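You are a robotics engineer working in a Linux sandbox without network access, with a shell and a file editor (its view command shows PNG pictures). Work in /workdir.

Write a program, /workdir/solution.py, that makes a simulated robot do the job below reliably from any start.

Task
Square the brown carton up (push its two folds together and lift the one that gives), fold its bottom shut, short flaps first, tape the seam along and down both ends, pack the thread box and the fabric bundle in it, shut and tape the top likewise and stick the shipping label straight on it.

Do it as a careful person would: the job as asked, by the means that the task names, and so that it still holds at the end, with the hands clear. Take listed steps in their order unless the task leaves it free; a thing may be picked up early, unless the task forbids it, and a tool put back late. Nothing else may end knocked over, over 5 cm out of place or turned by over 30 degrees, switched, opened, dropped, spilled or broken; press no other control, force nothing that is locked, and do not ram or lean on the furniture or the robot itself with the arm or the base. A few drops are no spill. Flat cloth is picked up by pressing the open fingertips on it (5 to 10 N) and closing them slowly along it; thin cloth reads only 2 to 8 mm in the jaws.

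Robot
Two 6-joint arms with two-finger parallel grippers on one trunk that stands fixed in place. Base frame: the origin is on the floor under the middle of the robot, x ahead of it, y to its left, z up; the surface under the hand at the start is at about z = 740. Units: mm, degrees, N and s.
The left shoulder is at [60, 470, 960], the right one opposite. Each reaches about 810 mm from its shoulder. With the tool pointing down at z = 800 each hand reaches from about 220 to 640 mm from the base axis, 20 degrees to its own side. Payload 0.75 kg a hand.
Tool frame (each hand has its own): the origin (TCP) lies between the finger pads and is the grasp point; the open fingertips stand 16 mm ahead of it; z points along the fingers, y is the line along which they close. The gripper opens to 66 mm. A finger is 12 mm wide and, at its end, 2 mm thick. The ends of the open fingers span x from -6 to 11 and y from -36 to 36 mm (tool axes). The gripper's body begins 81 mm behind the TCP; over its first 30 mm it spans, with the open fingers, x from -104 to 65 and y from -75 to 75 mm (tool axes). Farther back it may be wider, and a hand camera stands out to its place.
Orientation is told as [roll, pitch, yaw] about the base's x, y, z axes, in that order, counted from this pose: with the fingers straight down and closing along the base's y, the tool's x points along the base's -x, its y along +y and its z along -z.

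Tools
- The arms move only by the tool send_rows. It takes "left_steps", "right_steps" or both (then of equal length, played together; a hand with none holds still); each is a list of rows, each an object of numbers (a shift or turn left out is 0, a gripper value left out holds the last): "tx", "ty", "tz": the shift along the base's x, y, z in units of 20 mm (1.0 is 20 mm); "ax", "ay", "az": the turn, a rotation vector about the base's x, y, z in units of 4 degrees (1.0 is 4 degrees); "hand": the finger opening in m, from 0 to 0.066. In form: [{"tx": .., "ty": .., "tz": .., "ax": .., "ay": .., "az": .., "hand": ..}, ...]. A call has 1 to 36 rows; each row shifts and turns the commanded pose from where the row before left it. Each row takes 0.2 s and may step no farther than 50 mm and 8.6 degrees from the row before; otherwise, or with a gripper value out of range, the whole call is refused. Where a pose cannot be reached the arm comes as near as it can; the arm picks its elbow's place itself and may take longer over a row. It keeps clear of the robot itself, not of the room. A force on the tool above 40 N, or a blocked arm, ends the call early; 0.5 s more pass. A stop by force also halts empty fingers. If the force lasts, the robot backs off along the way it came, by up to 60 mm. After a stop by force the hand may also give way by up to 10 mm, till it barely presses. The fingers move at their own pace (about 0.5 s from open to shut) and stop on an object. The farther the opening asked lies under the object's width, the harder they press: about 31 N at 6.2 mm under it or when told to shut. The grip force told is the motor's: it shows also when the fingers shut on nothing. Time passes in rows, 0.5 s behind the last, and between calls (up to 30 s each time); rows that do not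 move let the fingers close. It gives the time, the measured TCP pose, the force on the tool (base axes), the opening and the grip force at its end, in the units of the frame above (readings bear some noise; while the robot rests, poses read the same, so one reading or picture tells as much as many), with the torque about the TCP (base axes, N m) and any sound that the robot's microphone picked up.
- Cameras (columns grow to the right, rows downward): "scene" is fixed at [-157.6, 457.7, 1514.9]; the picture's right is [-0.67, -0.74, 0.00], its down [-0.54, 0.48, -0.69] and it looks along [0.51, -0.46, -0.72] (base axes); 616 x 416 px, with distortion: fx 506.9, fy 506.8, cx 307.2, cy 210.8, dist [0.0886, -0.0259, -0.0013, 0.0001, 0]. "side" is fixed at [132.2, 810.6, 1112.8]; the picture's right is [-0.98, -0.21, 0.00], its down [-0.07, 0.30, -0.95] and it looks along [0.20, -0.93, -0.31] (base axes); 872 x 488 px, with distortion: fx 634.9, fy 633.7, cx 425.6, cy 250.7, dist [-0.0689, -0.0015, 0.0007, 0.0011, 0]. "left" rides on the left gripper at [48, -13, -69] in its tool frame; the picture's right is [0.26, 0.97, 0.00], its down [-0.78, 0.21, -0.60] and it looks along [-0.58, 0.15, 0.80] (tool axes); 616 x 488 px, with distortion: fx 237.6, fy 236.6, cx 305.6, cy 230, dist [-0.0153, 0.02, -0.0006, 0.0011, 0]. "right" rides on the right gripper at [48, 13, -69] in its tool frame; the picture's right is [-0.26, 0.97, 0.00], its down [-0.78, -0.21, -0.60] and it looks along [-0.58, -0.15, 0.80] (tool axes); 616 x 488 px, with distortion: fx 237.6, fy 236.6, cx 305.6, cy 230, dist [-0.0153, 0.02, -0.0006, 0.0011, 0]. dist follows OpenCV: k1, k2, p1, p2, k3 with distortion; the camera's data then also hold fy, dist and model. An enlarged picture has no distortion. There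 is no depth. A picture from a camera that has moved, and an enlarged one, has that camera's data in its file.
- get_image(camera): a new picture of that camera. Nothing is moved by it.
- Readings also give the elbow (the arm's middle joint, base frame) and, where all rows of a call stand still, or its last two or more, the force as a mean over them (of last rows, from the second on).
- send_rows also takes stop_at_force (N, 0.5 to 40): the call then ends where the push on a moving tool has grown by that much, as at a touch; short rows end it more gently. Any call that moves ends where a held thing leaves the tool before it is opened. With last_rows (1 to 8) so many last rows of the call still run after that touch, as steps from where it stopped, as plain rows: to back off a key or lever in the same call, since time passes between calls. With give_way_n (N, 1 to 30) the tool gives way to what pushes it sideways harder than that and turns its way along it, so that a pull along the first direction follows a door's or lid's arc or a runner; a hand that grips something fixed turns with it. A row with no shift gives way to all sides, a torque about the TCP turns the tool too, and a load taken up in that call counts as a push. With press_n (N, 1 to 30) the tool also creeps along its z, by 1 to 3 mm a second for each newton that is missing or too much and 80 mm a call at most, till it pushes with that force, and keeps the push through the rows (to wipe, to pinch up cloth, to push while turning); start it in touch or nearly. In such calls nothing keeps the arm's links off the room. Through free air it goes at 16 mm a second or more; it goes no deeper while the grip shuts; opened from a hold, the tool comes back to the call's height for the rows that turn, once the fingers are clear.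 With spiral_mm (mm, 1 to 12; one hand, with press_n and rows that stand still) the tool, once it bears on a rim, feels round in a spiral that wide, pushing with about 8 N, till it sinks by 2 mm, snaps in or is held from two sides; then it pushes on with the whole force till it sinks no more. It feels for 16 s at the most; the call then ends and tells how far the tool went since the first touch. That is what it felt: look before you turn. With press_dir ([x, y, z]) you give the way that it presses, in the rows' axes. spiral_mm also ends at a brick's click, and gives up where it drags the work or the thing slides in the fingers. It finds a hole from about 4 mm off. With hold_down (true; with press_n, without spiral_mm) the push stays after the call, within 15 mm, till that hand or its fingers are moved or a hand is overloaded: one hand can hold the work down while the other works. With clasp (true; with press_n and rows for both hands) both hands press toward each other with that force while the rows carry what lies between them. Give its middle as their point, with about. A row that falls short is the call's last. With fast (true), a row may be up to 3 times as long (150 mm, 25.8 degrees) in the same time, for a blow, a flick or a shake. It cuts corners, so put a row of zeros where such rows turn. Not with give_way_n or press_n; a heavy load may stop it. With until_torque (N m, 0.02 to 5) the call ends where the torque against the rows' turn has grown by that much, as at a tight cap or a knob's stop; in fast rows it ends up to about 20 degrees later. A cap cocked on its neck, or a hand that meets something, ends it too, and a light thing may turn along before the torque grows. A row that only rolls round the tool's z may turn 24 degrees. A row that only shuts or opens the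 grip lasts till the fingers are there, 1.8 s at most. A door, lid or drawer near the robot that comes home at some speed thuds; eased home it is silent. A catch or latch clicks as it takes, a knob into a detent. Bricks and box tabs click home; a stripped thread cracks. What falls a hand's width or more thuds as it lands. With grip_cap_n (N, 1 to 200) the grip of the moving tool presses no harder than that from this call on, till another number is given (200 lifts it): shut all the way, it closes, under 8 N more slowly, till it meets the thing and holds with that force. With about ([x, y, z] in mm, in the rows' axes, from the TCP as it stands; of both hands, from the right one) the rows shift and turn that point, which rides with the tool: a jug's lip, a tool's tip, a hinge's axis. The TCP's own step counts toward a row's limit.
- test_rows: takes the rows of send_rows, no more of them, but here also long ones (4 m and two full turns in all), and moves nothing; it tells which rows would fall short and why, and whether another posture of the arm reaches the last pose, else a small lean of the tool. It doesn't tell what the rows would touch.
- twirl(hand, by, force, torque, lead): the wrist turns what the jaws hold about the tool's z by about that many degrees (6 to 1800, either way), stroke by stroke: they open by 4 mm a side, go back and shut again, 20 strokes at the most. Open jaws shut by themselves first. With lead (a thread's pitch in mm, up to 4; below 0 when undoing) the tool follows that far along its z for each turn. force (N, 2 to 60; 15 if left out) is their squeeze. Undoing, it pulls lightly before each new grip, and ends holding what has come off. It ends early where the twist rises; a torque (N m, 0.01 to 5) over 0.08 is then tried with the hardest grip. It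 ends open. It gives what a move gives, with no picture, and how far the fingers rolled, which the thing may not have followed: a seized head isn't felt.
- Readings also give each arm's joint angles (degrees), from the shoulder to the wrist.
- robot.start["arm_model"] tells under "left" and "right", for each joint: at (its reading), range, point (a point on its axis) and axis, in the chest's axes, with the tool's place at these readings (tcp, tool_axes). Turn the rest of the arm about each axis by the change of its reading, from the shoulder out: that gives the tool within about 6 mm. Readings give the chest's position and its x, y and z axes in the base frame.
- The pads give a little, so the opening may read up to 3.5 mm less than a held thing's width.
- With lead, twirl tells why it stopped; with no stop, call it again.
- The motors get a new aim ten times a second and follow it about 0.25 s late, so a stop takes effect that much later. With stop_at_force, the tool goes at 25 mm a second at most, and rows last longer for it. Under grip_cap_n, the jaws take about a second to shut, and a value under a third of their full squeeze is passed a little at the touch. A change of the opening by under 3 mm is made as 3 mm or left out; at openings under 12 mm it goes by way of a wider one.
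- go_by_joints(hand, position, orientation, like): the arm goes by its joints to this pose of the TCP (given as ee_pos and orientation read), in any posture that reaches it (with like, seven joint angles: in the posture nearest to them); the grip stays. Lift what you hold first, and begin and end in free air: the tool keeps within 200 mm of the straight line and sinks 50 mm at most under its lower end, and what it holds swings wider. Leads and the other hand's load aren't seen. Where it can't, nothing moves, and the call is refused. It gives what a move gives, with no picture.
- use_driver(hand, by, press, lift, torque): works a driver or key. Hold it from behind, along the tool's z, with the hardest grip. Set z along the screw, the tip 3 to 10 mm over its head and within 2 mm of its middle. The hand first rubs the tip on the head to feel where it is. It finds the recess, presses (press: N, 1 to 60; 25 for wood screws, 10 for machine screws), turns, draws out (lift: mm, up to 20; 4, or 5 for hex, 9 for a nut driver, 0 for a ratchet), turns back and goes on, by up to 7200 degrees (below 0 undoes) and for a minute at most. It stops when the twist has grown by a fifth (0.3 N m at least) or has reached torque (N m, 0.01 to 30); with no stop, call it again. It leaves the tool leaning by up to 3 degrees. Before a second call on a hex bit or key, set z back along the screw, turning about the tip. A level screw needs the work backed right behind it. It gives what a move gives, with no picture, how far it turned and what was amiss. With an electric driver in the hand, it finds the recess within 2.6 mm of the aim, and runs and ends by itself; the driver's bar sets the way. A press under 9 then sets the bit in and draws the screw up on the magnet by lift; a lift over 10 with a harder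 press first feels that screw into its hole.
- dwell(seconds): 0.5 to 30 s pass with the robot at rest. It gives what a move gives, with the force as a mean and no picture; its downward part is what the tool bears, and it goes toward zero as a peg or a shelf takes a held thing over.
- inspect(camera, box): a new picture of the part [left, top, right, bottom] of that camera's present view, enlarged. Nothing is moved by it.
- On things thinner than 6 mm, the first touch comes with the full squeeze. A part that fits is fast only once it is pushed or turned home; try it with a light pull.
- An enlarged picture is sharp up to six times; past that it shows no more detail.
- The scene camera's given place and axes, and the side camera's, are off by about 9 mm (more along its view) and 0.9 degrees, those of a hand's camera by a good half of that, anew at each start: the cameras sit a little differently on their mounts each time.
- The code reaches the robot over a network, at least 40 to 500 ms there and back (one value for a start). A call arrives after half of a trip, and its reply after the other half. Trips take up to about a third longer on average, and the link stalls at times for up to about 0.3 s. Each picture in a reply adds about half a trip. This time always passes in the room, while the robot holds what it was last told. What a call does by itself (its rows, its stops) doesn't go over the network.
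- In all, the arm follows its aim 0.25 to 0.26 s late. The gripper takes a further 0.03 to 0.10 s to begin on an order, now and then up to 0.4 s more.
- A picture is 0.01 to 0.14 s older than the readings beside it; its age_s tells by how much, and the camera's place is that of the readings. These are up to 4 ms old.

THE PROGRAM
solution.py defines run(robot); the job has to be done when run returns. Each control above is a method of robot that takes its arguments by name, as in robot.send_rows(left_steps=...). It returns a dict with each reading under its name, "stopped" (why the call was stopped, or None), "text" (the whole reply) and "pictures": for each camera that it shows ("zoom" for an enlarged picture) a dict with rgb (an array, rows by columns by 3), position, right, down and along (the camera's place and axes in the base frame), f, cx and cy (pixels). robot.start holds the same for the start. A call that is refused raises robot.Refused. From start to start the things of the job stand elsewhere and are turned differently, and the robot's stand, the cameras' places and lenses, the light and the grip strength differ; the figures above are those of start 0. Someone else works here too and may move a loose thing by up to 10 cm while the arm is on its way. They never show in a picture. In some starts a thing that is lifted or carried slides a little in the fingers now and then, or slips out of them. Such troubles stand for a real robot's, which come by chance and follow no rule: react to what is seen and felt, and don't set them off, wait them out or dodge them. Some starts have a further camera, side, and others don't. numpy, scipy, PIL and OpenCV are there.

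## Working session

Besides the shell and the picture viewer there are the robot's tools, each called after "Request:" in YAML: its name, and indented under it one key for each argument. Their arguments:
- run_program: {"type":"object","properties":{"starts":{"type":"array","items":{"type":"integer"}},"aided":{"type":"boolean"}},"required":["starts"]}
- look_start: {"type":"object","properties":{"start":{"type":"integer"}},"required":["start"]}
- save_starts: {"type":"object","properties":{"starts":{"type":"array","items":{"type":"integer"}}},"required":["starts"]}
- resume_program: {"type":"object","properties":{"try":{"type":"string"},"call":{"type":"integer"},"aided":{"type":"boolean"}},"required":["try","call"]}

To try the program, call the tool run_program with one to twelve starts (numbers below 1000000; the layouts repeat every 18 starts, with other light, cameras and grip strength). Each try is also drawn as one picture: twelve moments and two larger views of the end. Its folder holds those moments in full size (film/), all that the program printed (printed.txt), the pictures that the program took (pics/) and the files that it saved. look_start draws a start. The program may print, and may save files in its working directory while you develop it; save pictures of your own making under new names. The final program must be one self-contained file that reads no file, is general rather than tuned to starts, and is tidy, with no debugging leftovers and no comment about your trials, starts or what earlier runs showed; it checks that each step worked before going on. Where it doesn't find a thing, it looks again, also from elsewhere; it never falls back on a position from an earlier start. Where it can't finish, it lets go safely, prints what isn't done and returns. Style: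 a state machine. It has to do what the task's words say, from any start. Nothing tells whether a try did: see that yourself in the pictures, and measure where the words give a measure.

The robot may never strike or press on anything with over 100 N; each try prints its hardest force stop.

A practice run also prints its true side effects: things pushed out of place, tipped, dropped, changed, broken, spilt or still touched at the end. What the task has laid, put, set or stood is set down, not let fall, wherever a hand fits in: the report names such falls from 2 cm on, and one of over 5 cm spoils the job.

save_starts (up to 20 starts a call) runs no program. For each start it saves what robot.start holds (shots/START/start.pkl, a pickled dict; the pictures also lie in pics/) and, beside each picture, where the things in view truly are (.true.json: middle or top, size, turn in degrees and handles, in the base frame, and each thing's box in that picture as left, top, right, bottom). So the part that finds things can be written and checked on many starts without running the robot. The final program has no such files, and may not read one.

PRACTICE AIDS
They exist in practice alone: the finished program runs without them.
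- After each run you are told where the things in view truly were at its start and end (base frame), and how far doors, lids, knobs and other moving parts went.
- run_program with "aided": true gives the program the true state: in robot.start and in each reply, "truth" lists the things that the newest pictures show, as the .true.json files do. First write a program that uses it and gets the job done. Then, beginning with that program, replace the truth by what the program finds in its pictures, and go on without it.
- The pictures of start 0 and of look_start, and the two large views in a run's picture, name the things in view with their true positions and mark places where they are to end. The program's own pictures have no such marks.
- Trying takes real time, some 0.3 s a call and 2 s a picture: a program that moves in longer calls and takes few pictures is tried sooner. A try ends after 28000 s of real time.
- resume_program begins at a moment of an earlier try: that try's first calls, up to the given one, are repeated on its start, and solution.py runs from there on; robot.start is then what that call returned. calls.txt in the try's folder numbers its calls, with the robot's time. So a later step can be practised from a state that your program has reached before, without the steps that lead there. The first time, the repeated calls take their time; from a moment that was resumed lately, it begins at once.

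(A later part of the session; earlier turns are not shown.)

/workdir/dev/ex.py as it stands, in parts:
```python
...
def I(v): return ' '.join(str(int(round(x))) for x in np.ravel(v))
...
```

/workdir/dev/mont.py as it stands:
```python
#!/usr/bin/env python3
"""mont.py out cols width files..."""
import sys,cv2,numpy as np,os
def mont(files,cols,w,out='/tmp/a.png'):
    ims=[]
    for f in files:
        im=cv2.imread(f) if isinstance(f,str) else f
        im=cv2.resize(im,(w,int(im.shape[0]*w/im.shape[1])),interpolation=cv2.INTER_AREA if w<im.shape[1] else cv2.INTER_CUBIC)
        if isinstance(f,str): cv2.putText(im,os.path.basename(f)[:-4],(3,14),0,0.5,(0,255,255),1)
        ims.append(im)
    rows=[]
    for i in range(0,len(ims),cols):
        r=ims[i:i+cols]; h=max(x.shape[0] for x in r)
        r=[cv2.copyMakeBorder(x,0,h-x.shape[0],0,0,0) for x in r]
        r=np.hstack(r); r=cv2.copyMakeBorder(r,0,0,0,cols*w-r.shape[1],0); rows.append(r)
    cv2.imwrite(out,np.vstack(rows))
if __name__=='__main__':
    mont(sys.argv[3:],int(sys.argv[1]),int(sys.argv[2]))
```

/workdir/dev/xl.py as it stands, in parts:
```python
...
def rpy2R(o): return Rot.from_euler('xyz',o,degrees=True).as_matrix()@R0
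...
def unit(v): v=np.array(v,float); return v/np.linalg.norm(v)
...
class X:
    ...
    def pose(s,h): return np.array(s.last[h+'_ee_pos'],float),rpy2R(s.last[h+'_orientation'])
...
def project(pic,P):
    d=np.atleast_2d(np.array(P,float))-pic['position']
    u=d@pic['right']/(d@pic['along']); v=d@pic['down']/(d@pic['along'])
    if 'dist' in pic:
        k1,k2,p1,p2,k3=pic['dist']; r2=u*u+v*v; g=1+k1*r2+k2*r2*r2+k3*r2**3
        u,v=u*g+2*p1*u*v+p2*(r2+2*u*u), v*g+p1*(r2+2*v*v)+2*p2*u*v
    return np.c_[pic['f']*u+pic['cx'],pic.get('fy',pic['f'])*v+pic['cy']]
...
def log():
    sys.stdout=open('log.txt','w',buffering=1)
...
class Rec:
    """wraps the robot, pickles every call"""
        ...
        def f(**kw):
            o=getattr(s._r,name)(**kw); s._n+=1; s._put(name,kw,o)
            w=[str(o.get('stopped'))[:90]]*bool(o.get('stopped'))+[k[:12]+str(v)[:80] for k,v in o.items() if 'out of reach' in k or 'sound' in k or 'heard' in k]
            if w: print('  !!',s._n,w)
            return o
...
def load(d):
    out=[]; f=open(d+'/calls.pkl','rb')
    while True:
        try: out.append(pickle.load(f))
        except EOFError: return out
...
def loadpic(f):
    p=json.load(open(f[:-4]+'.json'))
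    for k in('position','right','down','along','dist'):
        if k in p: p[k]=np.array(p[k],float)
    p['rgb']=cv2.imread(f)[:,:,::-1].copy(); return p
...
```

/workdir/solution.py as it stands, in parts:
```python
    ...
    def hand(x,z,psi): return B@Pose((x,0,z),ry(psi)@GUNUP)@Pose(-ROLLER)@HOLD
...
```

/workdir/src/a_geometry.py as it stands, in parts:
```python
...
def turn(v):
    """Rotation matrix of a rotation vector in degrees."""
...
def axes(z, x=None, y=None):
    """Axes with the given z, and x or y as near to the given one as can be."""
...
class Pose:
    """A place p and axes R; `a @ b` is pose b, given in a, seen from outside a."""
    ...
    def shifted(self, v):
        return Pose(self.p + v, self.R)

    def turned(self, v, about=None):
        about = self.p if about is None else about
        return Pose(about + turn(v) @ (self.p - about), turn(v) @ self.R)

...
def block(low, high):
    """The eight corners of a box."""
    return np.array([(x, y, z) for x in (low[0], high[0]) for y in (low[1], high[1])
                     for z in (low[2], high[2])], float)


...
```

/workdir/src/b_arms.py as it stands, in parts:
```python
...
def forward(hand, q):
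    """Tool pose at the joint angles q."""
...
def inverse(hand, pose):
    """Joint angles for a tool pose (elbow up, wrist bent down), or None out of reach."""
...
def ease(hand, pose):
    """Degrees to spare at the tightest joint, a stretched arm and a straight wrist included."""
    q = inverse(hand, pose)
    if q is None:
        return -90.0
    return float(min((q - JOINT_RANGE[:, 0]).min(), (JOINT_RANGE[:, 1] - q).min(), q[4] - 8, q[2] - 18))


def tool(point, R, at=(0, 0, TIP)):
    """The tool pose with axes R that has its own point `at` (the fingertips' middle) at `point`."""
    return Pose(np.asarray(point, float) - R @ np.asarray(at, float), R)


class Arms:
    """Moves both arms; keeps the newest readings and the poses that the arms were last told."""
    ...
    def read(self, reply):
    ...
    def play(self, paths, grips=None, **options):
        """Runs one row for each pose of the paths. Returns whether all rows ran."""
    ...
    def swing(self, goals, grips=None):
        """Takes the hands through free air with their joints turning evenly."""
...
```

```bash
cd /workdir; cat > dev/hand.py <<'E'
"""rough hand model + offline clearance checks (dev)"""
def hand_boxes(h,w=66):
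    s=-SIDE[h]
    P=[block((-12,-75,-112),(22,75,-86)), block((-25,-28,-200),(25,28,-105)), block((-104,-22,-128),(-62,22,-81)), block((-65,-8,-135),(-20,8,-110)),
       block((44,s*13-9,-84),(65,s*13+9,-64)), block((20,-6,-110),(56,6,-80))]
    for k in(1,-1):
        P.append(np.array([(x,k*(w/2+y),z) for x,y,z in[(-4,0,16),(4,0,16),(-4,2,16),(4,2,16),(-14,0,-45),(18,0,-45),(-14,28,-45),(18,28,-45)]]))
        P.append(block((-14,min(k*w/2,k*(w/2+28)),-86),(18,max(k*w/2,k*(w/2+28)),-45)))
    return P
def hand_points(h,w=66,fingers=True):
    out=[]
    for P in hand_boxes(h,w)[:None if fingers else 6]:
        for i in range(8):
            for j in range(i+1,8):
                n=max(2,int(np.linalg.norm(P[i]-P[j])/12)); out.append(np.linspace(P[i],P[j],n))
    return np.vstack(out)
def box_dist(pts,F,lo,hi):
    q=F.inv()(pts); d=np.maximum(np.array(lo)-q,q-np.array(hi)); return (np.linalg.norm(np.maximum(d,0),axis=1)+np.minimum(d.max(1),0)).min()
def panels(H,a=0,b=0,near=0,far=0):
    """H: long hinge level frame"""
    return {'Awall':(H,(-108,-78.5,-101),(108,-75,0)),'Bwall':(H,(-108,75,-101),(108,78.5,0)),'nwall':(H,(-108.5,-75,-101),(-105,75,-3)),'fwall':(H,(105,-75,-101),(108.5,75,-3)),
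     'A':(H@Pose((0,-75,0),rx(-a)),(-102,-3.5,0),(102,0,76)),'B':(H@Pose((0,75,0),rx(b)),(-102,0,0),(102,3.5,76)),
     'n':(H@Pose((-105,0,-4),ry(near)),(-3.5,-72,0),(0,72,77)),'f':(H@Pose((105,0,-4),ry(-far)),(0,-72,0),(3.5,72,77))}
def clear(h,pose,things,w=66,fingers=False,below=12):
    pts=pose(hand_points(h,w,fingers)); return {n:int(d) for n,t in things.items() if (d:=box_dist(pts,*t))<below}
def hands_apart(L,R,wl=66,wr=66):
    from scipy.spatial import cKDTree
    return int(cKDTree(L(hand_points('left',wl))).query(R(hand_points('right',wr)))[0].min())
def qrange(h,poses):
    q=[inverse(h,p) for p in poses]
    if any(a is None for a in q): return 'OUT '+''.join('x' if a is None else '.' for a in q)
    q=np.degrees(np.unwrap(np.radians(np.array(q)),axis=0))
    return f'sh<{q[:,1].max():.0f} el>{q[:,2].min():.0f} q4 {q[:,3].min():.0f}..{q[:,3].max():.0f} q5 {q[:,4].min():.0f}..{q[:,4].max():.0f} q6 {q[:,5].min():.0f}..{q[:,5].max():.0f}'
E
cat > /tmp/t.py <<'E'
exec(open('/workdir/dev/ex.py').read()); exec(open('/workdir/dev/hand.py').read())
import json
def over(run,name,idx,h,out):
    c=xl.load('runs/'+run); o=[x[2] for x in c[:idx+1] if 'left_ee_pos' in x[2]][-1]
    P=Pose(o[h+'_ee_pos'],xl.rpy2R(o[h+'_orientation'])); pic=xl.loadpic(f'runs/{run}/pics/{name}.png'); im=pic['rgb'][:,:,::-1].copy(); im=np.clip(im*1.8,0,255).astype(np.uint8)
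    for k,B in enumerate(hand_boxes(h,o[h+'_grip_width'])):
        uv=xl.project(pic,P(B)).astype(np.int32); cv2.polylines(im,[cv2.convexHull(uv)],True,[(0,255,0),(255,255,0),(0,0,255),(255,0,255),(0,255,255),(255,0,0)][k%6],1)
    cv2.imwrite(out,im)
over('040_start0','298_zoom',18,'left','/tmp/o1.png'); over('040_start0','286_zoom',6,'left','/tmp/o2.png'); over('037_start0','219_zoom',24,'right','/tmp/o3.png'); over('037_start0','234_zoom',40,'right','/tmp/o4.png')
E
python3 /tmp/t.py; python3 dev/mont.py 2 800 /tmp/o[1-4].png
```

```text
(no output)
```

View /tmp/a.png

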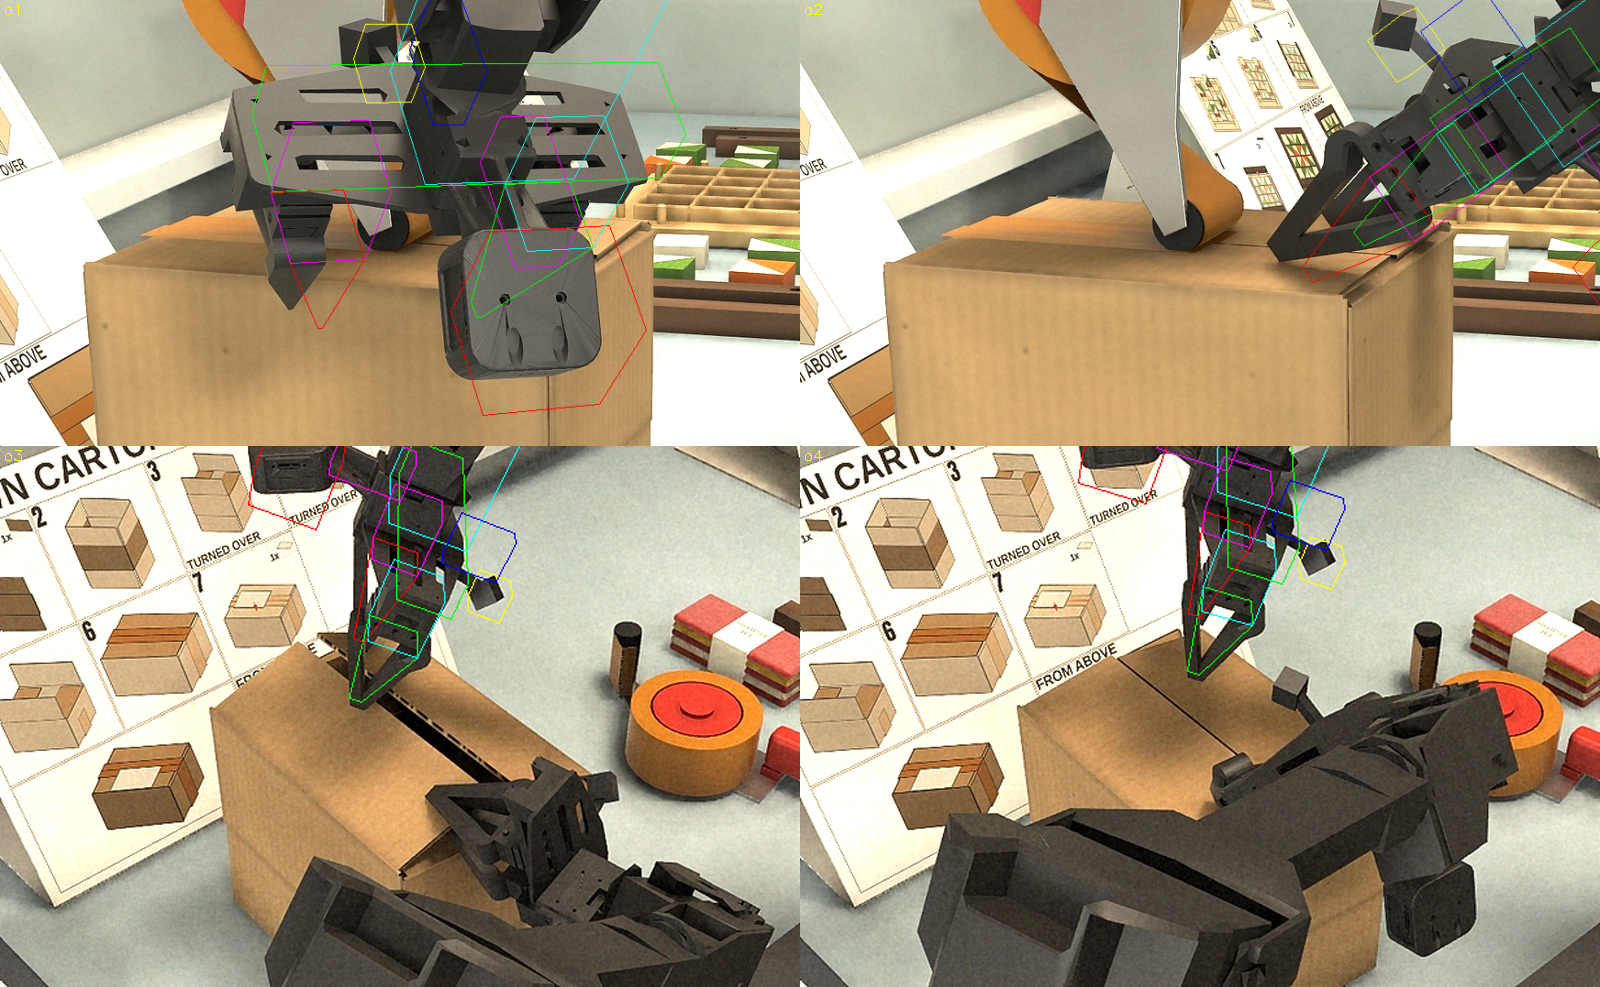

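```bash
cd /workdir; sed -i 's/block((-12,-75,-112),(22,75,-86))/block((-28,-75,-106),(25,75,-84))/' dev/hand.py; cat > /tmp/t.py <<'E'
exec(open('/workdir/dev/ex.py').read()); exec(open('/workdir/dev/hand.py').read())
def tilt(toward,t,x):
    return axes(-unit(toward)*sin(t)-EZ*cos(t),x=x)
def pin(h,x,t,out):
    s=SIDE[h]; return Pose((x,s*76.7,57),axes((sin(t),0,-cos(t)),x=(-1,0,0))).turned((-s*out,0,0),vec(0,s*75,0))
def short(h,a,r=60):
    s=-SIDE[h]; p=vec(s*(105-r*sin(a)+3.5*cos(a)),-15 if h=='left' else 25,-4+r*cos(a)+3.5*sin(a))
    return tool(p,tilt(-EX,20,EX) if h=='left' else tilt(-EY,26,-EY))
for z in(916.5,841):
    print('level',z)
    H=Pose((410,-40,z),rz(-25))
    for Xf in (350,380):
      M=[Pose(vec(Xf,-15,z)+(H.p-vec(Xf,-15,z))*s,rz(-90+65*s)) for s in np.linspace(0,1,7)]
      if z>900: print(' carry',Xf,qrange('left',[m@pin('left',-35,35,10) for m in M]),'|',qrange('right',[m@pin('right',20,0,14) for m in M]))
    print(' spread',qrange('right',[H@pin('right',20,0,a) for a in range(14,90,10)]),'|',qrange('left',[H@pin('left',-35,35,10)]))
    for h in HANDS: print(' short',h,qrange(h,[H@short(h,a) for a in range(0,141,20)]),[clear(h,H@short(h,a),panels(H,-31,0,a,a),0) for a in(0,60,100,135)])
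    print(' apart',[hands_apart(H@short('left',a),H@short('right',a),0,0) for a in(0,60,90,135)])
    gap=lambda z: H@tool((0,15,z),tilt(-EY,22,-EY))
    pb=lambda a: H@Pose((-88,76.75,52),axes((sin(75),0,-cos(75)),x=EZ)).turned((a,0,0),(0,75,0))
    print(' press',qrange('right',[gap(95),gap(-25)]),[clear('right',gap(-25),panels(H,-31,b,110,110)) for b in(0,30,55)],'roll',qrange('left',[pb(a) for a in range(0,81,10)]),[hands_apart(pb(a),gap(-25),3) for a in(0,55)], clear('left',pb(0),{'plat':(Pose(),(-300,-600,0),(175,600,835)),'tab':(Pose(),(0,-600,0),(900,600,740))},below=60), clear('left',pb(75),{'plat':(Pose(),(-300,-600,0),(175,600,835))},below=60))
    u=unit((.41,.91,0)); 
    for yawc in (45,65):
        u=vec(cos(yawc-20),sin(yawc-20),0)
        RA=tilt(-u,15,-u); half=33*abs(RA[1,1])
        fa=lambda a,r=55: H@tool(vec(45,half,0)+(0,-(75-r*sin(a)+3.5*cos(a)),r*cos(a)+3.5*sin(a)),RA)
        print(' A',int(half),qrange('right',[fa(a) for a in range(-31,91,20)]))
    for t,cam in((50,EX),(40,-EX)):
        hold=H@tool((-75,0,3.5),tilt(-EX,t,cam)); print(' hold',t,qrange('left',[hold]),hands_apart(hold,fa(90)))
    for nm,R in(('a',tilt(EY,35,-EY)),('b',tilt(EY,35,EY)),('c',tilt((-1,1,0),35,(1,-1,0))),('d',tilt((-1,1,0),35,(-1,1,0)))):
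        print(' side',nm,qrange('left',[H@tool((0,55,3.5),R)]))
print('flip')
for yaw in (-25,-12,0):
  C=Pose((410,-40,866),rz(yaw))
  for h in HANDS:
    s=SIDE[h]
    for beta in (0,):
      for x0,sg in((EX,1),(EX,-1),(-EX,1),(-EX,-1)):
        P=tool((0,s*78,15),axes((0,-s*cos(beta),-sin(beta)),x=x0))
        print(yaw,h,I(x0),sg,qrange(h,[(C@P.turned((0,sg*a,0),(0,0,0))).shifted((0,0,55*sin(a))) for a in range(0,181,15)]))
E
python3 /tmp/t.py
```

```text
level 916.5
 carry 350 sh<37 el>59 q4 -13..34 q5 35..70 q6 -55..39 | sh<21 el>79 q4 -14..6 q5 61..76 q6 67..164
 carry 380 sh<43 el>47 q4 -13..34 q5 36..76 q6 -54..39 | sh<24 el>75 q4 -13..6 q5 62..76 q6 67..160
 spread sh<19 el>88 q4 6..140 q5 25..68 q6 -77..67 | sh<17 el>91 q4 -13..-13 q5 37..37 q6 39..39
 short left sh<38 el>59 q4 -15..-13 q5 58..71 q6 -138..-134 [{}, {}, {}, {'A': 11}]
 short right sh<37 el>53 q4 11..14 q5 47..68 q6 -30..-26 [{}, {}, {}, {'Awall': 6, 'A': 6, 'B': 11}]
 apart [108, 3, 4, 11]
 press sh<31 el>60 q4 6..8 q5 51..71 q6 -20..-17 [{}, {}, {}] roll sh<37 el>102 q4 -116..-103 q5 47..74 q6 -119..-41 [62, 29] {} {}
 A 29 sh<40 el>53 q4 -12..-12 q5 71..80 q6 51..53
 A 23 sh<36 el>61 q4 -8..-7 q5 65..73 q6 29..31
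 hold 50 sh<23 el>98 q4 -63..-63 q5 39..39 q6 -88..-88 48
 hold 40 sh<24 el>91 q4 -42..-42 q5 43..43 q6 70..70 30
 side a sh<44 el>53 q4 35..35 q5 76..76 q6 98..98
 side b sh<44 el>53 q4 35..35 q5 76..76 q6 -82..-82
 side c sh<28 el>81 q4 21..21 q5 40..40 q6 143..143
 side d sh<28 el>81 q4 21..21 q5 40..40 q6 -37..-37
level 841
 spread sh<37 el>96 q4 6..143 q5 20..79 q6 -86..65 | sh<23 el>97 q4 -19..-19 q5 25..25 q6 46..46
 short left sh<44 el>67 q4 -17..-15 q5 48..59 q6 -135..-130 [{}, {}, {}, {'A': 11}]
 short right sh<43 el>64 q4 13..17 q5 37..55 q6 -34..-29 [{}, {}, {}, {'Awall': 6, 'A': 6, 'B': 11}]
 apart [108, 3, 4, 11]
 press sh<37 el>73 q4 7..9 q5 40..58 q6 -22..-19 [{}, {}, {}] roll sh<48 el>99 q4 -125..-106 q5 54..76 q6 -111..-26 [62, 29] {'plat': 41} {'plat': 0}
 A 29 sh<44 el>62 q4 -13..-13 q5 58..67 q6 54..56
 A 23 sh<40 el>70 q4 -9..-8 q5 53..60 q6 31..33
 hold 50 sh<31 el>101 q4 -77..-77 q5 35..35 q6 -71..-71 48
 hold 40 sh<31 el>95 q4 -52..-52 q5 35..35 q6 84..84 30
 side a sh<48 el>60 q4 37..37 q5 67..67 q6 91..91
 side b sh<48 el>60 q4 37..37 q5 67..67 q6 -89..-89
 side c sh<34 el>86 q4 28..28 q5 30..30 q6 135..135
 side d sh<34 el>86 q4 28..28 q5 30..30 q6 -45..-45
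flip
-25 left 1 0 0 1 sh<64 el>61 q4 91..91 q5 88..88 q6 144..322
-25 left 1 0 0 -1 sh<64 el>64 q4 91..91 q5 88..88 q6 -38..144
-25 left -1 0 0 1 sh<64 el>61 q4 91..91 q5 88..88 q6 -36..142
-25 left -1 0 0 -1 sh<64 el>64 q4 91..91 q5 88..88 q6 -218..-36
-25 right 1 0 0 1 sh<41 el>132 q4 147..151 q5 73..84 q6 96..274
-25 right 1 0 0 -1 sh<41 el>132 q4 150..153 q5 74..84 q6 -86..96
-25 right -1 0 0 1 sh<41 el>132 q4 147..151 q5 73..84 q6 -84..94
-25 right -1 0 0 -1 sh<41 el>132 q4 150..153 q5 74..84 q6 -266..-84
-12 left 1 0 0 1 sh<55 el>85 q4 101..103 q5 78..80 q6 130..308
-12 left 1 0 0 -1 sh<55 el>87 q4 102..103 q5 78..80 q6 -52..130
-12 left -1 0 0 1 sh<55 el>85 q4 101..103 q5 78..80 q6 -50..128
-12 left -1 0 0 -1 sh<55 el>87 q4 102..103 q5 78..80 q6 -232..-50
-12 right 1 0 0 1 sh<42 el>123 q4 124..127 q5 75..81 q6 105..282
-12 right 1 0 0 -1 sh<42 el>123 q4 127..128 q5 75..81 q6 -78..105
-12 right -1 0 0 1 sh<42 el>123 q4 124..127 q5 75..81 q6 -75..102
-12 right -1 0 0 -1 sh<42 el>123 q4 127..128 q5 75..81 q6 -258..-75
0 left 1 0 0 1 sh<49 el>102 q4 115..118 q5 71..75 q6 118..295
0 left 1 0 0 -1 sh<49 el>102 q4 118..118 q5 72..75 q6 -65..118
0 left -1 0 0 1 sh<49 el>102 q4 115..118 q5 71..75 q6 -62..115
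0 left -1 0 0 -1 sh<49 el>102 q4 118..118 q5 72..75 q6 -245..-62
0 right 1 0 0 1 sh<46 el>111 q4 107..110 q5 79..82 q6 115..292
0 right 1 0 0 -1 sh<46 el>111 q4 109..110 q5 79..82 q6 -68..115
0 right -1 0 0 1 sh<46 el>111 q4 107..110 q5 79..82 q6 -65..112
0 right -1 0 0 -1 sh<46 el>111 q4 109..110 q5 79..82 q6 -248..-65
```

```bash
cd /workdir; cat > /tmp/t.py <<'E'
exec(open('/workdir/dev/ex.py').read()); exec(open('/workdir/dev/hand.py').read())
from scipy.spatial import cKDTree
PT={h:hand_points(h,0,True) for h in HANDS}; PT={h:p[p[:,2]<-20] for h,p in PT.items()}
def short(h,a,par,r=60):
    s=-SIDE[h]; tx,ty,roll,y=par
    p=vec(s*(105-r*sin(a)+3.5*cos(a)),y,-4+r*cos(a)+3.5*sin(a))
    return tool(p,axes((-np.tan(np.radians(tx)),-np.tan(np.radians(ty)),-1),x=(cos(roll),sin(roll),0)))
H=Pose((410,-40,916.5),rz(-25)); PN={a:panels(Pose(),-28,0,a,a) for a in(45,90,135)}
def score(v,verbose=False):
    par={'left':v[:4],'right':v[4:]}; m=[]
    for a in(45,90,135):
        P={h:short(h,a,par[h])(PT[h]) for h in HANDS}
        m.append(cKDTree(P['left']).query(P['right'])[0].min()-8)
        for h in HANDS: m.append(min(box_dist(P[h],*t) for n,t in PN[a].items() if n not in'nf'))
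    for h in HANDS:
        for a in(0,135):
            m.append((ease(h,H@short(h,a,par[h]))-8)*1.2)
    if verbose: print(I(v),'|',I(m))
    return min(m)
rng=np.random.default_rng(0); res=[]
for k in range(8):
    v=vec(-25,0,rng.uniform(-180,180),-10,0,-20,rng.uniform(-180,180),15); s=score(v)
    for i in range(260):
        w=v+rng.normal(size=8)*vec(5,5,15,6,5,5,15,6)*(1 if i<160 else .4); t=score(w)
        if t>s: v,s=w,t
    score(v,True)
E
time python3 /tmp/t.py
```

```text
-22 4 8 -17 1 -19 -62 15 | 33 50 45 11 13 25 28 5 5 48 33 20 28
-25 3 -71 -34 27 -30 75 -22 | 74 45 25 38 2 4 65 4 1 12 12 10 22
-28 -10 -201 -2 9 -43 -85 59 | 34 49 37 13 15 29 30 4 8 45 30 31 23
-25 11 -85 10 17 -28 -90 2 | 61 39 24 28 8 4 52 3 3 38 26 28 30
-18 -8 32 9 7 -30 -114 34 | 45 49 49 11 23 34 37 10 10 41 27 27 29
-12 11 48 -34 9 -23 -128 28 | 39 47 47 15 23 30 32 10 10 42 27 12 25
-27 8 38 -9 0 -18 140 21 | 49 45 46 19 12 23 41 4 7 46 31 13 26
-22 3 4 -15 2 -16 137 14 | 52 51 52 12 13 16 42 6 6 46 32 9 26
real	0m18.438s
user	0m18.405s
sys	0m0.068s
```

```bash
cd /workdir; cat > /tmp/t.py <<'E'
exec(open('/workdir/dev/ex.py').read())
def series(run):
    c=xl.load('runs/'+run); o=c[0][2]
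    aim={h:Pose(o[h+'_ee_pos'],xl.rpy2R(o[h+'_orientation'])) for h in HANDS}; prev={h:np.delete(o[h+'_joint angles'],2) for h in HANDS}; out=[]
    for i,(n,kw,o) in enumerate(c[1:],1):
        if n!='send_rows': continue
        if o['stopped'] or any('out of reach' in k for k in o) or 'press_n' in kw: break
        for h in HANDS:
            rows=kw.get(h+'_steps'); q=np.delete(o[h+'_joint angles'],2)
            if rows:
                qs=[inverse(h,aim[h])]
                for r in rows:
                    aim[h]=Pose(aim[h].p+20*vec(*[r.get(k,0) for k in('tx','ty','tz')]),turn(4*vec(*[r.get(k,0) for k in('ax','ay','az')]))@aim[h].R); qs.append(inverse(h,aim[h]))
                if qs[-1] is not None and qs[max(0,len(qs)-4)] is not None:
                    out.append((h,i,qs[-1]-q,qs[-1]-qs[max(0,len(qs)-4)],q-prev[h],q,vec(*o[h+'_ft_force'])))
            prev[h]=q
    return out
for run in('016_start0','016_start18','016_start36'):
    S=series(run); print(run,len(S))
    for h in HANDS:
        for e in [e for e in S if e[0]==h][:7]: print(h[0],e[1],'err',e[2],'lastcmd',I(e[3]),'q',I(e[5]))
E
python3 /tmp/t.py
```

```text
016_start0 102
l 1 err [-0.3 -0.7  0.7  0.  -0.1 -1. ] lastcmd -11 -3 8 7 3 -10 q 1 3 111 25 83 3
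l 2 err [ 0.5  1.1 -0.8 -0.4 -0.6 -0.3] lastcmd 11 6 -6 1 -8 -10 q 42 11 108 33 52 -27
l 5 err [ 0.2  0.8 -0.4 -0.2 -0.4  0.2] lastcmd -1 2 -4 1 6 -1 q 41 14 104 34 58 -28
l 6 err [ 0.1  0.9  0.1 -0.3 -0.7 -0. ] lastcmd -1 1 1 2 -1 -4 q 40 14 104 36 58 -32
l 7 err [ 0.2  0.7 -0.4 -0.2 -0.4 -0.2] lastcmd -1 2 -3 1 3 -2 q 40 16 102 37 61 -34
l 8 err [-0.2 -1.8  0.2  1.4  0.2 -1.3] lastcmd 2 -1 -3 -1 1 25 q 48 14 91 34 64 64
l 10 err [-0.1  1.1  0.   1.2  0.  -1.5] lastcmd 2 9 5 2 -13 -11 q 51 23 98 36 47 49
r 1 err [ 0.3 -0.8  1.  -0.7 -1.1  0.3] lastcmd -15 -1 3 2 -1 -19 q 12 1 100 6 80 1
r 2 err [-0.1 -0.1  0.7  0.2 -0.6 -0.1] lastcmd -7 -4 7 6 0 9 q -9 -10 122 27 81 34
r 5 err [ 0.3 -0.2  0.8  0.4 -1.  -0.6] lastcmd 1 -2 2 2 -2 3 q -8 -12 123 29 79 37
r 6 err [ 0.2  0.9 -0.3 -0.2 -0.2 -0.5] lastcmd 1 1 -1 -1 1 0 q -7 -12 123 28 80 38
r 7 err [ 0.3  1.5 -0.3  0.  -0.9 -0.8] lastcmd 1 2 0 -1 -1 0 q -6 -11 123 27 79 38
r 8 err [ 0.7  0.5 -0.  -1.2 -0.4  0.2] lastcmd 3 4 -8 -9 4 -11 q 9 10 83 -5 102 6
r 10 err [ 0.5 -0.8  0.9 -0.8 -0.5  0.8] lastcmd 4 -9 15 0 -3 9 q 15 -1 102 -6 98 17
016_start18 102
l 1 err [ 0.3  0.7 -0.2 -0.3 -0.  -0.1] lastcmd -14 2 4 6 4 -14 q 0 1 112 25 83 2
l 2 err [ 0.8  0.6 -0.6 -0.8 -1.1  0.3] lastcmd 11 6 -6 1 -8 -10 q 41 11 107 33 53 -27
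l 5 err [ 0.2  0.8 -0.8 -0.7 -0.1  0.7] lastcmd -1 2 -4 1 6 -1 q 41 14 104 34 58 -29
l 6 err [ 0.4  0.6  0.  -0.6 -0.8  0.5] lastcmd -1 1 1 2 -1 -4 q 40 15 104 36 58 -33
l 7 err [ 0.3  0.7 -0.7 -0.4 -0.2  0.1] lastcmd -1 2 -3 1 3 -2 q 40 16 102 37 61 -34
l 8 err [-0.  -1.4 -0.5  0.8  0.4 -0.6] lastcmd 2 -1 -3 -1 1 25 q 48 14 92 34 64 63
l 10 err [-0.1  1.  -0.2  0.7  0.2 -1. ] lastcmd 2 9 5 2 -13 -11 q 51 23 98 36 46 48
r 1 err [ 0.3 -1.2  0.4 -0.9 -0.5  0.4] lastcmd -15 -1 1 2 1 -19 q 12 1 100 6 80 1
r 2 err [-0.3 -0.4  0.9  0.3 -0.6 -0.5] lastcmd -7 -4 7 6 0 9 q -8 -10 121 26 81 34
r 5 err [ 0.  -0.3  0.8  0.2 -0.6 -0.8] lastcmd 1 -2 2 2 -2 3 q -8 -12 123 29 79 38
r 6 err [ 0.1  0.7 -0.3 -0.5 -0.1 -0.6] lastcmd 1 1 -1 -1 1 0 q -7 -12 123 28 80 38
r 7 err [ 0.1  1.3 -0.2 -0.4 -0.6 -1.1] lastcmd 1 2 0 -1 -1 0 q -6 -11 123 28 79 38
r 8 err [ 0.3  0.5 -0.2 -1.1 -0.1 -0. ] lastcmd 3 4 -8 -9 4 -11 q 10 10 83 -5 102 6
r 10 err [ 0.4 -1.   1.5 -1.  -1.   1. ] lastcmd 4 -9 15 0 -3 9 q 15 -1 102 -6 98 17
016_start36 102
l 1 err [-0.1 -0.1  0.4 -0.3  0.1 -0.3] lastcmd -16 1 5 6 4 -15 q 1 2 111 25 83 2
l 2 err [ 0.5  0.6 -0.5 -0.9 -1.   0.2] lastcmd 11 6 -6 1 -8 -10 q 42 11 107 33 53 -27
l 5 err [ 0.   0.7 -0.5 -0.5 -0.2  0.2] lastcmd -1 2 -4 1 6 -1 q 41 14 104 34 58 -28
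l 6 err [ 0.1  0.7  0.2 -0.4 -0.9 -0.1] lastcmd -1 1 1 2 -1 -4 q 40 14 104 36 58 -32
l 7 err [ 0.1  0.5 -0.5 -0.4 -0.3 -0.1] lastcmd -1 2 -3 1 3 -2 q 40 16 102 37 61 -34
l 8 err [-0.1 -1.6 -0.3  0.8  0.5 -0.7] lastcmd 2 -1 -3 -1 1 25 q 48 14 91 34 64 63
l 10 err [-0.1  1.  -0.1  1.   0.2 -1.1] lastcmd 2 9 5 2 -13 -11 q 51 23 98 36 46 49
r 1 err [ 0.4 -1.1  1.2 -0.8 -1.3  0.4] lastcmd -15 -1 3 2 -1 -19 q 11 1 100 6 80 1
r 2 err [-0.2 -0.2  0.9  0.3 -0.7 -0.5] lastcmd -7 -4 7 6 0 9 q -9 -10 121 26 81 34
r 5 err [ 0.2  0.1  0.8  0.4 -0.9 -0.6] lastcmd 1 -2 2 2 -2 3 q -8 -13 123 29 79 37
r 6 err [ 0.3  1.1 -0.2 -0.2 -0.4 -0.5] lastcmd 1 1 -1 -1 1 0 q -7 -13 123 28 80 38
r 7 err [ 0.6  1.6 -0.4 -0.2 -0.9 -0.7] lastcmd 1 2 0 -1 -1 0 q -7 -12 123 28 79 37
r 8 err [ 0.6  0.4  0.3 -1.1 -0.5  0.1] lastcmd 3 4 -8 -9 4 -11 q 9 10 82 -5 103 6
r 10 err [ 0.5 -1.2  1.6 -0.7 -1.   0.8] lastcmd 4 -9 15 0 -3 9 q 15 -1 102 -6 98 17
```

```bash
cd /workdir; cat > solution.py <<'E'
exec(open('/workdir/dev/ex.py').read())
def run(robot):
    log(); robot=Rec(robot); A=Arms(robot); rng=np.random.default_rng(1); out=[]
    def pick(h):
        while True:
            q=vec(rng.uniform(5,75),rng.uniform(-5,50),rng.uniform(45,120),rng.uniform(-110,110),rng.uniform(25,85),rng.uniform(-100,100)); P=forward(h,q)
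            if 900<P.p[2]<1200 and 230<P.p[0]<540 and 130<SIDE[h]*P.p[1]<420 and P.R[2,2]<-0.1: return q
    for k in range(26):
        q={h:pick(h) for h in HANDS}
        if not A.swing({h:forward(h,q[h]) for h in HANDS}): continue
        sg={h:rng.choice([-1,1],6) for h in HANDS}; sg={h:s*vec(1,s[1],-s[1]*1 if k%2 else 1,1,1,1) for h,s in sg.items()}
        for m,n in((1,3),(-1,6),(1,14)):
            a={h:inverse(h,A.aim[h]) for h in HANDS}; b={h:q[h]+m*sg[h]*3.5 for h in HANDS}
            if not A.play({h:[forward(h,a[h]+(b[h]-a[h])*(i+1)/n) for i in range(n)] for h in HANDS}): break
            for h in HANDS: out.append((h,n,b[h],np.sign(b[h]-a[h]),A.joints[h].copy(),A.force[h].copy()))
    pickle.dump(out,open('cal.pkl','wb'))
E
```

```text
(no output)
```

Request:
run_program:
  starts: [0,18]
  aided: true

```text
start 0: the program ran to its end; ended at 285 s after 105 calls; force stops 0; side effects: none; picture: runs/041_start0/film.png
truly, at the start (base frame, mm): brown carton middle [345.0, 10.0, 742.0], turned -90.0 degrees; thread box middle [261.0, 295.0, 762.0], turned -78.0 degrees; brown carton inside top [300.0, 10.0, 818.0], turned -90.0 degrees; fabric bundle middle [465.0, -490.0, 759.0], turned 2.0 degrees; shipping label middle [485.0, 275.0, 815.0], turned -90.0 degrees; label feeder middle [511.0, 275.0, 777.0], turned -90.0 degrees; brown carton back wall middle [345.0, -140.0, 751.0], turned to 178.0 degrees (shut 90.0, open 0.0); brown carton back bottom flap middle [256.0, -140.0, 751.0], turned to 0.0 degrees (shut 90.0, open 0.0); brown carton back top flap middle [434.0, -140.0, 751.0], turned to 0.0 degrees (shut 90.0, open 0.0); brown carton left top flap middle [430.0, 40.0, 748.0], turned to 0.0 degrees (shut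 90.0, open 0.0); brown carton front bottom flap middle [256.0, 10.0, 742.0], turned to 0.0 degrees (shut 90.0, open 0.0); brown carton left wall middle [345.0, 40.0, 748.0], turned to 2.0 degrees (shut 90.0, open 0.0); brown carton front top flap middle [434.0, 10.0, 742.0], turned to 0.0 degrees (shut 90.0, open 0.0); brown carton left bottom flap middle [260.0, 40.0, 748.0], turned to 0.0 degrees (shut 90.0, open 0.0); red tape gun middle [374.0, -366.0, 769.0], turned 10.0 degrees; leaflet middle [704.0, -65.0, 873.0], turned -90.0 degrees
truly, at the end (base frame, mm): brown carton middle [345.0, 10.0, 742.0], turned -90.0 degrees; thread box middle [261.0, 295.0, 762.0], turned -78.0 degrees; brown carton inside top [300.0, 10.0, 818.0], turned -90.0 degrees; fabric bundle middle [465.0, -490.0, 759.0], turned 2.0 degrees; shipping label middle [485.0, 275.0, 815.0], turned -90.0 degrees; red tape gun middle [374.0, -366.0, 769.0], turned 10.0 degrees; brown carton back top flap middle [434.0, -140.0, 751.0], turned to 0.0 degrees (shut 90.0, open 0.0); brown carton back wall middle [345.0, -140.0, 751.0], turned to 178.0 degrees (shut 90.0, open 0.0); brown carton back bottom flap middle [256.0, -140.0, 751.0], turned to 0.0 degrees (shut 90.0, open 0.0); long border strip middle [365.0, -570.0, 750.0], turned -1.0 degrees; leaflet middle [704.0, -65.0, 873.0], turned -90.0 degrees; label feeder middle [511.0, 275.0, 777.0], turned -90.0 degrees; brown carton front top flap middle [434.0, 10.0, 742.0], turned to 0.0 degrees (shut 90.0, open 0.0); short border strip middle [365.0, -630.0, 750.0], turned -1.0 degrees; brown carton left top flap middle [430.0, 40.0, 748.0], turned to 0.0 degrees (shut 90.0, open 0.0); brown carton left wall middle [345.0, 40.0,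 748.0], turned to 2.0 degrees (shut 90.0, open 0.0)
truly, parts that move: brown carton back wall turns from 90 (shut) to 0 (open) degrees: 178 at the start, 178 to 178 on the way, 178 at the end; brown carton back bottom flap turns from 90 (shut) to 0 (open) degrees: 0 at the start, 0 to 0 on the way, 0 at the end; brown carton back top flap turns from 90 (shut) to 0 (open) degrees: 0 at the start, 0 to 0 on the way, 0 at the end; brown carton left top flap turns from 90 (shut) to 0 (open) degrees: 0 at the start, 0 to 0 on the way, 0 at the end; brown carton front bottom flap turns from 90 (shut) to 0 (open) degrees: 0 at the start, 0 to 0 on the way, 0 at the end; brown carton left wall turns from 90 (shut) to 0 (open) degrees: 2 at the start, 2 to 2 on the way, 2 at the end; brown carton front top flap turns from 90 (shut) to 0 (open) degrees: 0 at the start, 0 to 0 on the way, 0 at the end; brown carton left bottom flap turns from 90 (shut) to 0 (open) degrees: 0 at the start, 0 to 0 on the way, 0 at the end

start 18: the program ran to its end; ended at 285 s after 105 calls; force stops 0; side effects: none; picture: runs/041_start18/film.png
truly, at the start (base frame, mm): brown carton middle [345.0, 10.0, 742.0], turned -90.0 degrees; thread box middle [261.0, 295.0, 762.0], turned -78.0 degrees; brown carton inside top [300.0, 10.0, 818.0], turned -90.0 degrees; fabric bundle middle [465.0, -490.0, 759.0], turned 2.0 degrees; shipping label middle [485.0, 275.0, 815.0], turned -90.0 degrees; brown carton back wall middle [345.0, -140.0, 751.0], turned to 178.0 degrees (shut 90.0, open 0.0); brown carton right wall middle [345.0, -170.0, 744.0], turned to 2.0 degrees (shut 90.0, open 0.0); brown carton back bottom flap middle [256.0, -140.0, 751.0], turned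 to 0.0 degrees (shut 90.0, open 0.0); brown carton right bottom flap middle [260.0, -170.0, 744.0], turned to -0.0 degrees (shut 90.0, open 0.0); brown carton back top flap middle [434.0, -140.0, 751.0], turned to 0.0 degrees (shut 90.0, open 0.0); brown carton right top flap middle [430.0, -170.0, 744.0], turned to -0.0 degrees (shut 90.0, open 0.0); label feeder middle [511.0, 275.0, 777.0], turned -90.0 degrees; brown carton front bottom flap middle [256.0, 10.0, 742.0], turned to 0.0 degrees (shut 90.0, open 0.0); brown carton left wall middle [345.0, 40.0, 748.0], turned to 2.0 degrees (shut 90.0, open 0.0); brown carton front top flap middle [434.0, 10.0, 742.0], turned to 0.0 degrees (shut 90.0, open 0.0); brown carton left bottom flap middle [260.0, 40.0, 748.0], turned to 0.0 degrees (shut 90.0, open 0.0)
truly, at the end (base frame, mm): brown carton middle [345.0, 10.0, 742.0], turned -90.0 degrees; thread box middle [261.0, 295.0, 762.0], turned -78.0 degrees; brown carton inside top [300.0, 10.0, 818.0], turned -90.0 degrees; fabric bundle middle [465.0, -490.0, 759.0], turned 2.0 degrees; shipping label middle [485.0, 275.0, 815.0], turned -90.0 degrees; red tape gun middle [374.0, -366.0, 769.0], turned 10.0 degrees; brown carton right top flap middle [430.0, -170.0, 744.0], turned to -0.0 degrees (shut 90.0, open 0.0); brown carton back top flap middle [434.0, -140.0, 751.0], turned to 0.0 degrees (shut 90.0, open 0.0); brown carton right wall middle [345.0, -170.0, 744.0], turned to 2.0 degrees (shut 90.0, open 0.0); brown carton back wall middle [345.0, -140.0, 751.0], turned to 178.0 degrees (shut 90.0, open 0.0); brown carton right bottom flap middle [260.0, -170.0, 744.0], turned to -0.0 degrees (shut 90.0, open 0.0); brown carton back bottom flap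 middle [256.0, -140.0, 751.0], turned to 0.0 degrees (shut 90.0, open 0.0); leaflet middle [704.0, -65.0, 873.0], turned -90.0 degrees; long border strip middle [365.0, -570.0, 750.0], turned -1.0 degrees; label feeder middle [511.0, 275.0, 777.0], turned -90.0 degrees; brown carton front top flap middle [434.0, 10.0, 742.0], turned to 0.0 degrees (shut 90.0, open 0.0)
truly, parts that move: brown carton back wall turns from 90 (shut) to 0 (open) degrees: 178 at the start, 178 to 178 on the way, 178 at the end; brown carton right wall turns from 90 (shut) to 0 (open) degrees: 2 at the start, 2 to 2 on the way, 2 at the end; brown carton back bottom flap turns from 90 (shut) to 0 (open) degrees: 0 at the start, 0 to 0 on the way, 0 at the end; brown carton right bottom flap turns from 90 (shut) to 0 (open) degrees: -0 at the start, -0 to -0 on the way, -0 at the end; brown carton back top flap turns from 90 (shut) to 0 (open) degrees: 0 at the start, 0 to 0 on the way, 0 at the end; brown carton right top flap turns from 90 (shut) to 0 (open) degrees: -0 at the start, -0 to -0 on the way, -0 at the end; brown carton front bottom flap turns from 90 (shut) to 0 (open) degrees: 0 at the start, 0 to 0 on the way, 0 at the end; brown carton left wall turns from 90 (shut) to 0 (open) degrees: 2 at the start, 2 to 2 on the way, 2 at the end
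```

```bash
cd /workdir; cat runs/041_start*/log.txt | head; cat > /tmp/t.py <<'E'
exec(open('/workdir/dev/ex.py').read())
np.set_printoptions(precision=2)
def lever(h,q):
    s=-SIDE[h]; q=q.copy(); q[0]=0
    up=ry(q[1]); fore=up@ry(q[2]-90); link=fore@rx(s*q[3])@ry(q[4]); e=up@UPPER_ARM; f=fore[:,0]; l=link[:,0]
    ax4=f*s; ax5=(fore@rx(s*q[3]))[:,1]
    g=lambda v,a: np.cross(v,-EZ)@a
    return e[0]/300,f[0],l[0],g(l,ax4),g(l,ax5)
for run in('041_start0','041_start18'):
  D=pickle.load(open(f'runs/{run}/cal.pkl','rb'))
  for h in HANDS:
    d=[e for e in D if e[0]==h]; E=np.array([e[2]-e[4] for e in d]); S=np.array([e[3] for e in d]); L=np.array([lever(h,e[4]) for e in d]); N=np.array([e[1] for e in d])
    tau=[0*L[:,0],L[:,0]+.55*L[:,1]+.15*L[:,2],L[:,1]+.27*L[:,2],L[:,3],L[:,4],0*L[:,0]]
    s=f'{run} {h[0]} n{len(d)}'
    for j in range(6):
        X=np.c_[S[:,j],S[:,j]*abs(tau[j]),np.ones(len(d)),tau[j]]; c=np.linalg.lstsq(X,E[:,j],rcond=None)[0]; r=E[:,j]-X@c
        print(s,j,'fric',c[:2],'off',c[2:],'sd',round(E[:,j].std(),2),'->',round(r.std(),2),'by speed',[round(float((r*S[:,j])[N==n].mean()),2) for n in(3,6,14)])
E
python3 /tmp/t.py
```

```text
041_start0 l n78 0 fric [0.17 0.  ] off [0.16 0.  ] sd 0.45 -> 0.42 by speed [0.05, -0.05, 0.01]
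041_start0 l n78 1 fric [0.45 0.78] off [ 0.95 -1.72] sd 1.21 -> 0.53 by speed [0.01, -0.0, -0.01]
041_start0 l n78 2 fric [0.14 0.25] off [-0.15  0.9 ] sd 0.85 -> 0.76 by speed [0.02, -0.05, 0.02]
041_start0 l n78 3 fric [ 0.28 -0.22] off [-0.26 -1.99] sd 1.52 -> 1.17 by speed [0.06, -0.11, 0.05]
041_start0 l n78 4 fric [0.32 0.08] off [-0.38 -0.84] sd 1.18 -> 1.08 by speed [0.12, -0.32, 0.2]
041_start0 l n78 5 fric [0.11 0.  ] off [0.36 0.  ] sd 1.81 -> 1.81 by speed [-0.19, 0.37, -0.18]
041_start0 r n78 0 fric [0.18 0.  ] off [0.12 0.  ] sd 0.37 -> 0.32 by speed [0.02, -0.05, 0.03]
041_start0 r n78 1 fric [0.52 0.61] off [ 0.89 -1.49] sd 1.15 -> 0.52 by speed [0.02, 0.0, -0.02]
041_start0 r n78 2 fric [-0.25  0.71] off [-2.61  2.77] sd 0.9 -> 0.74 by speed [-0.01, -0.02, 0.03]
041_start0 r n78 3 fric [0.17 0.15] off [-0.81 -1.16] sd 1.27 -> 1.06 by speed [-0.04, 0.15, -0.11]
041_start0 r n78 4 fric [ 0.27 -0.14] off [-0.12 -1.23] sd 1.03 -> 0.93 by speed [0.13, -0.19, 0.06]
041_start0 r n78 5 fric [0.15 0.  ] off [0.83 0.  ] sd 1.51 -> 1.5 by speed [0.16, -0.22, 0.06]
041_start18 l n78 0 fric [0.18 0.  ] off [0.16 0.  ] sd 0.41 -> 0.37 by speed [0.02, -0.05, 0.03]
041_start18 l n78 1 fric [0.64 0.55] off [ 0.63 -1.44] sd 1.18 -> 0.52 by speed [0.02, 0.0, -0.02]
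041_start18 l n78 2 fric [0.24 0.23] off [0.22 0.32] sd 0.92 -> 0.8 by speed [0.04, -0.05, 0.01]
041_start18 l n78 3 fric [ 0.28 -0.2 ] off [-0.46 -1.8 ] sd 1.33 -> 0.99 by speed [0.05, -0.14, 0.09]
041_start18 l n78 4 fric [ 0.47 -0.3 ] off [-0.31 -0.65] sd 1.16 -> 1.06 by speed [0.2, -0.29, 0.09]
041_start18 l n78 5 fric [0.15 0.  ] off [0.55 0.  ] sd 1.57 -> 1.56 by speed [-0.2, 0.37, -0.17]
041_start18 r n78 0 fric [0.21 0.  ] off [0.03 0.  ] sd 0.41 -> 0.35 by speed [0.02, -0.04, 0.02]
041_start18 r n78 1 fric [0.52 0.62] off [ 0.81 -1.62] sd 1.18 -> 0.57 by speed [0.04, -0.0, -0.04]
041_start18 r n78 2 fric [-0.01  0.48] off [-1.69  2.1 ] sd 0.98 -> 0.85 by speed [-0.0, 0.02, -0.02]
041_start18 r n78 3 fric [0.17 0.14] off [-0.83 -1.13] sd 1.22 -> 1.01 by speed [-0.1, 0.19, -0.09]
041_start18 r n78 4 fric [ 0.31 -0.13] off [-0.13 -1.19] sd 1.09 -> 0.99 by speed [0.13, -0.2, 0.07]
041_start18 r n78 5 fric [0.22 0.  ] off [0.79 0.  ] sd 1.51 -> 1.5 by speed [0.14, -0.23, 0.08]
```

```bash
cd /workdir; cat > /tmp/t2.py <<'E'
exec(open('/tmp/t.py').read().split('for run in')[0])
from scipy.optimize import least_squares
for run in('041_start0','041_start18'):
  D=pickle.load(open(f'runs/{run}/cal.pkl','rb')); c=xl.load('runs/'+run)
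  for h in HANDS:
    fk=[(forward(h,np.delete(o[h+'_joint angles'],2)),Pose(o[h+'_ee_pos'],xl.rpy2R(o[h+'_orientation']))) for n,k,o in c]
    print('fk gap',np.array([a.gap(b) for a,b in fk]).mean(0))
    d=[e for e in D if e[0]==h]; S=np.array([e[3] for e in d]); L=np.array([lever(h,e[4]) for e in d]); Q=np.array([e[4] for e in d]); P=[forward(h,e[2]) for e in d]
    tau=np.c_[0*L[:,0],L[:,0]+.55*L[:,1]+.15*L[:,2],L[:,1]+.27*L[:,2],L[:,3],L[:,4],0*L[:,0]]
    def res(v,show=False):
        E=np.array([inverse(h,Pose(p.p+v[:3],p.R@turn(v[3:]))) for p in P])-Q; R=[]
        for j in range(6):
            X=np.c_[S[:,j],S[:,j]*abs(tau[:,j]),tau[:,j]] if j in(1,2) else np.c_[S[:,j],tau[:,j]]
            c=np.linalg.lstsq(X,E[:,j],rcond=None)[0]; R.append((E[:,j]-X@c)*(3 if j<3 else 1))
            if show: print('   j',j,c,round(R[-1].std()/(3 if j<3 else 1),2))
        return np.concatenate(R)
    v=least_squares(res,np.zeros(6),diff_step=None).x; print(run,h,v); res(v,True)
E
python3 /tmp/t2.py
```

```text
fk gap [0.57 0.1 ]
041_start0 left [ 1.08 -0.38  8.81  0.64 -0.99  0.09]
   j 0 [0.16 0.  ] 0.11
   j 1 [ 0.29  0.87 -1.38] 0.17
   j 2 [ 0.39 -0.01 -0.18] 0.2
   j 3 [ 0.22 -0.42] 0.19
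   j 4 [ 0.3  -0.29] 0.18
   j 5 [0.17 0.  ] 0.25
fk gap [0.6 0.1]
041_start0 right [-0.04  0.32  8.7  -0.89 -0.76 -0.05]
   j 0 [0.16 0.  ] 0.1
   j 1 [ 0.5   0.54 -1.23] 0.11
   j 2 [ 0.3   0.2  -0.46] 0.21
   j 3 [ 0.27 -0.4 ] 0.23
   j 4 [ 0.25 -0.08] 0.19
   j 5 [0.13 0.  ] 0.28
fk gap [0.58 0.1 ]
041_start18 left [ 0.32 -0.05  7.04  0.8  -0.81  0.13]
   j 0 [0.17 0.  ] 0.12
   j 1 [ 0.45  0.7  -1.44] 0.23
   j 2 [ 0.44  0.01 -0.04] 0.26
   j 3 [ 0.21 -0.47] 0.21
   j 4 [ 0.32 -0.42] 0.23
   j 5 [0.2 0. ] 0.26
fk gap [0.58 0.11]
041_start18 right [ 0.55  1.51  8.48 -0.93 -0.79 -0.02]
   j 0 [0.18 0.  ] 0.14
   j 1 [ 0.48  0.56 -1.23] 0.17
   j 2 [ 0.55 -0.02 -0.47] 0.29
   j 3 [ 0.28 -0.35] 0.21
   j 4 [ 0.28 -0.07] 0.23
   j 5 [0.18 0.  ] 0.25
```

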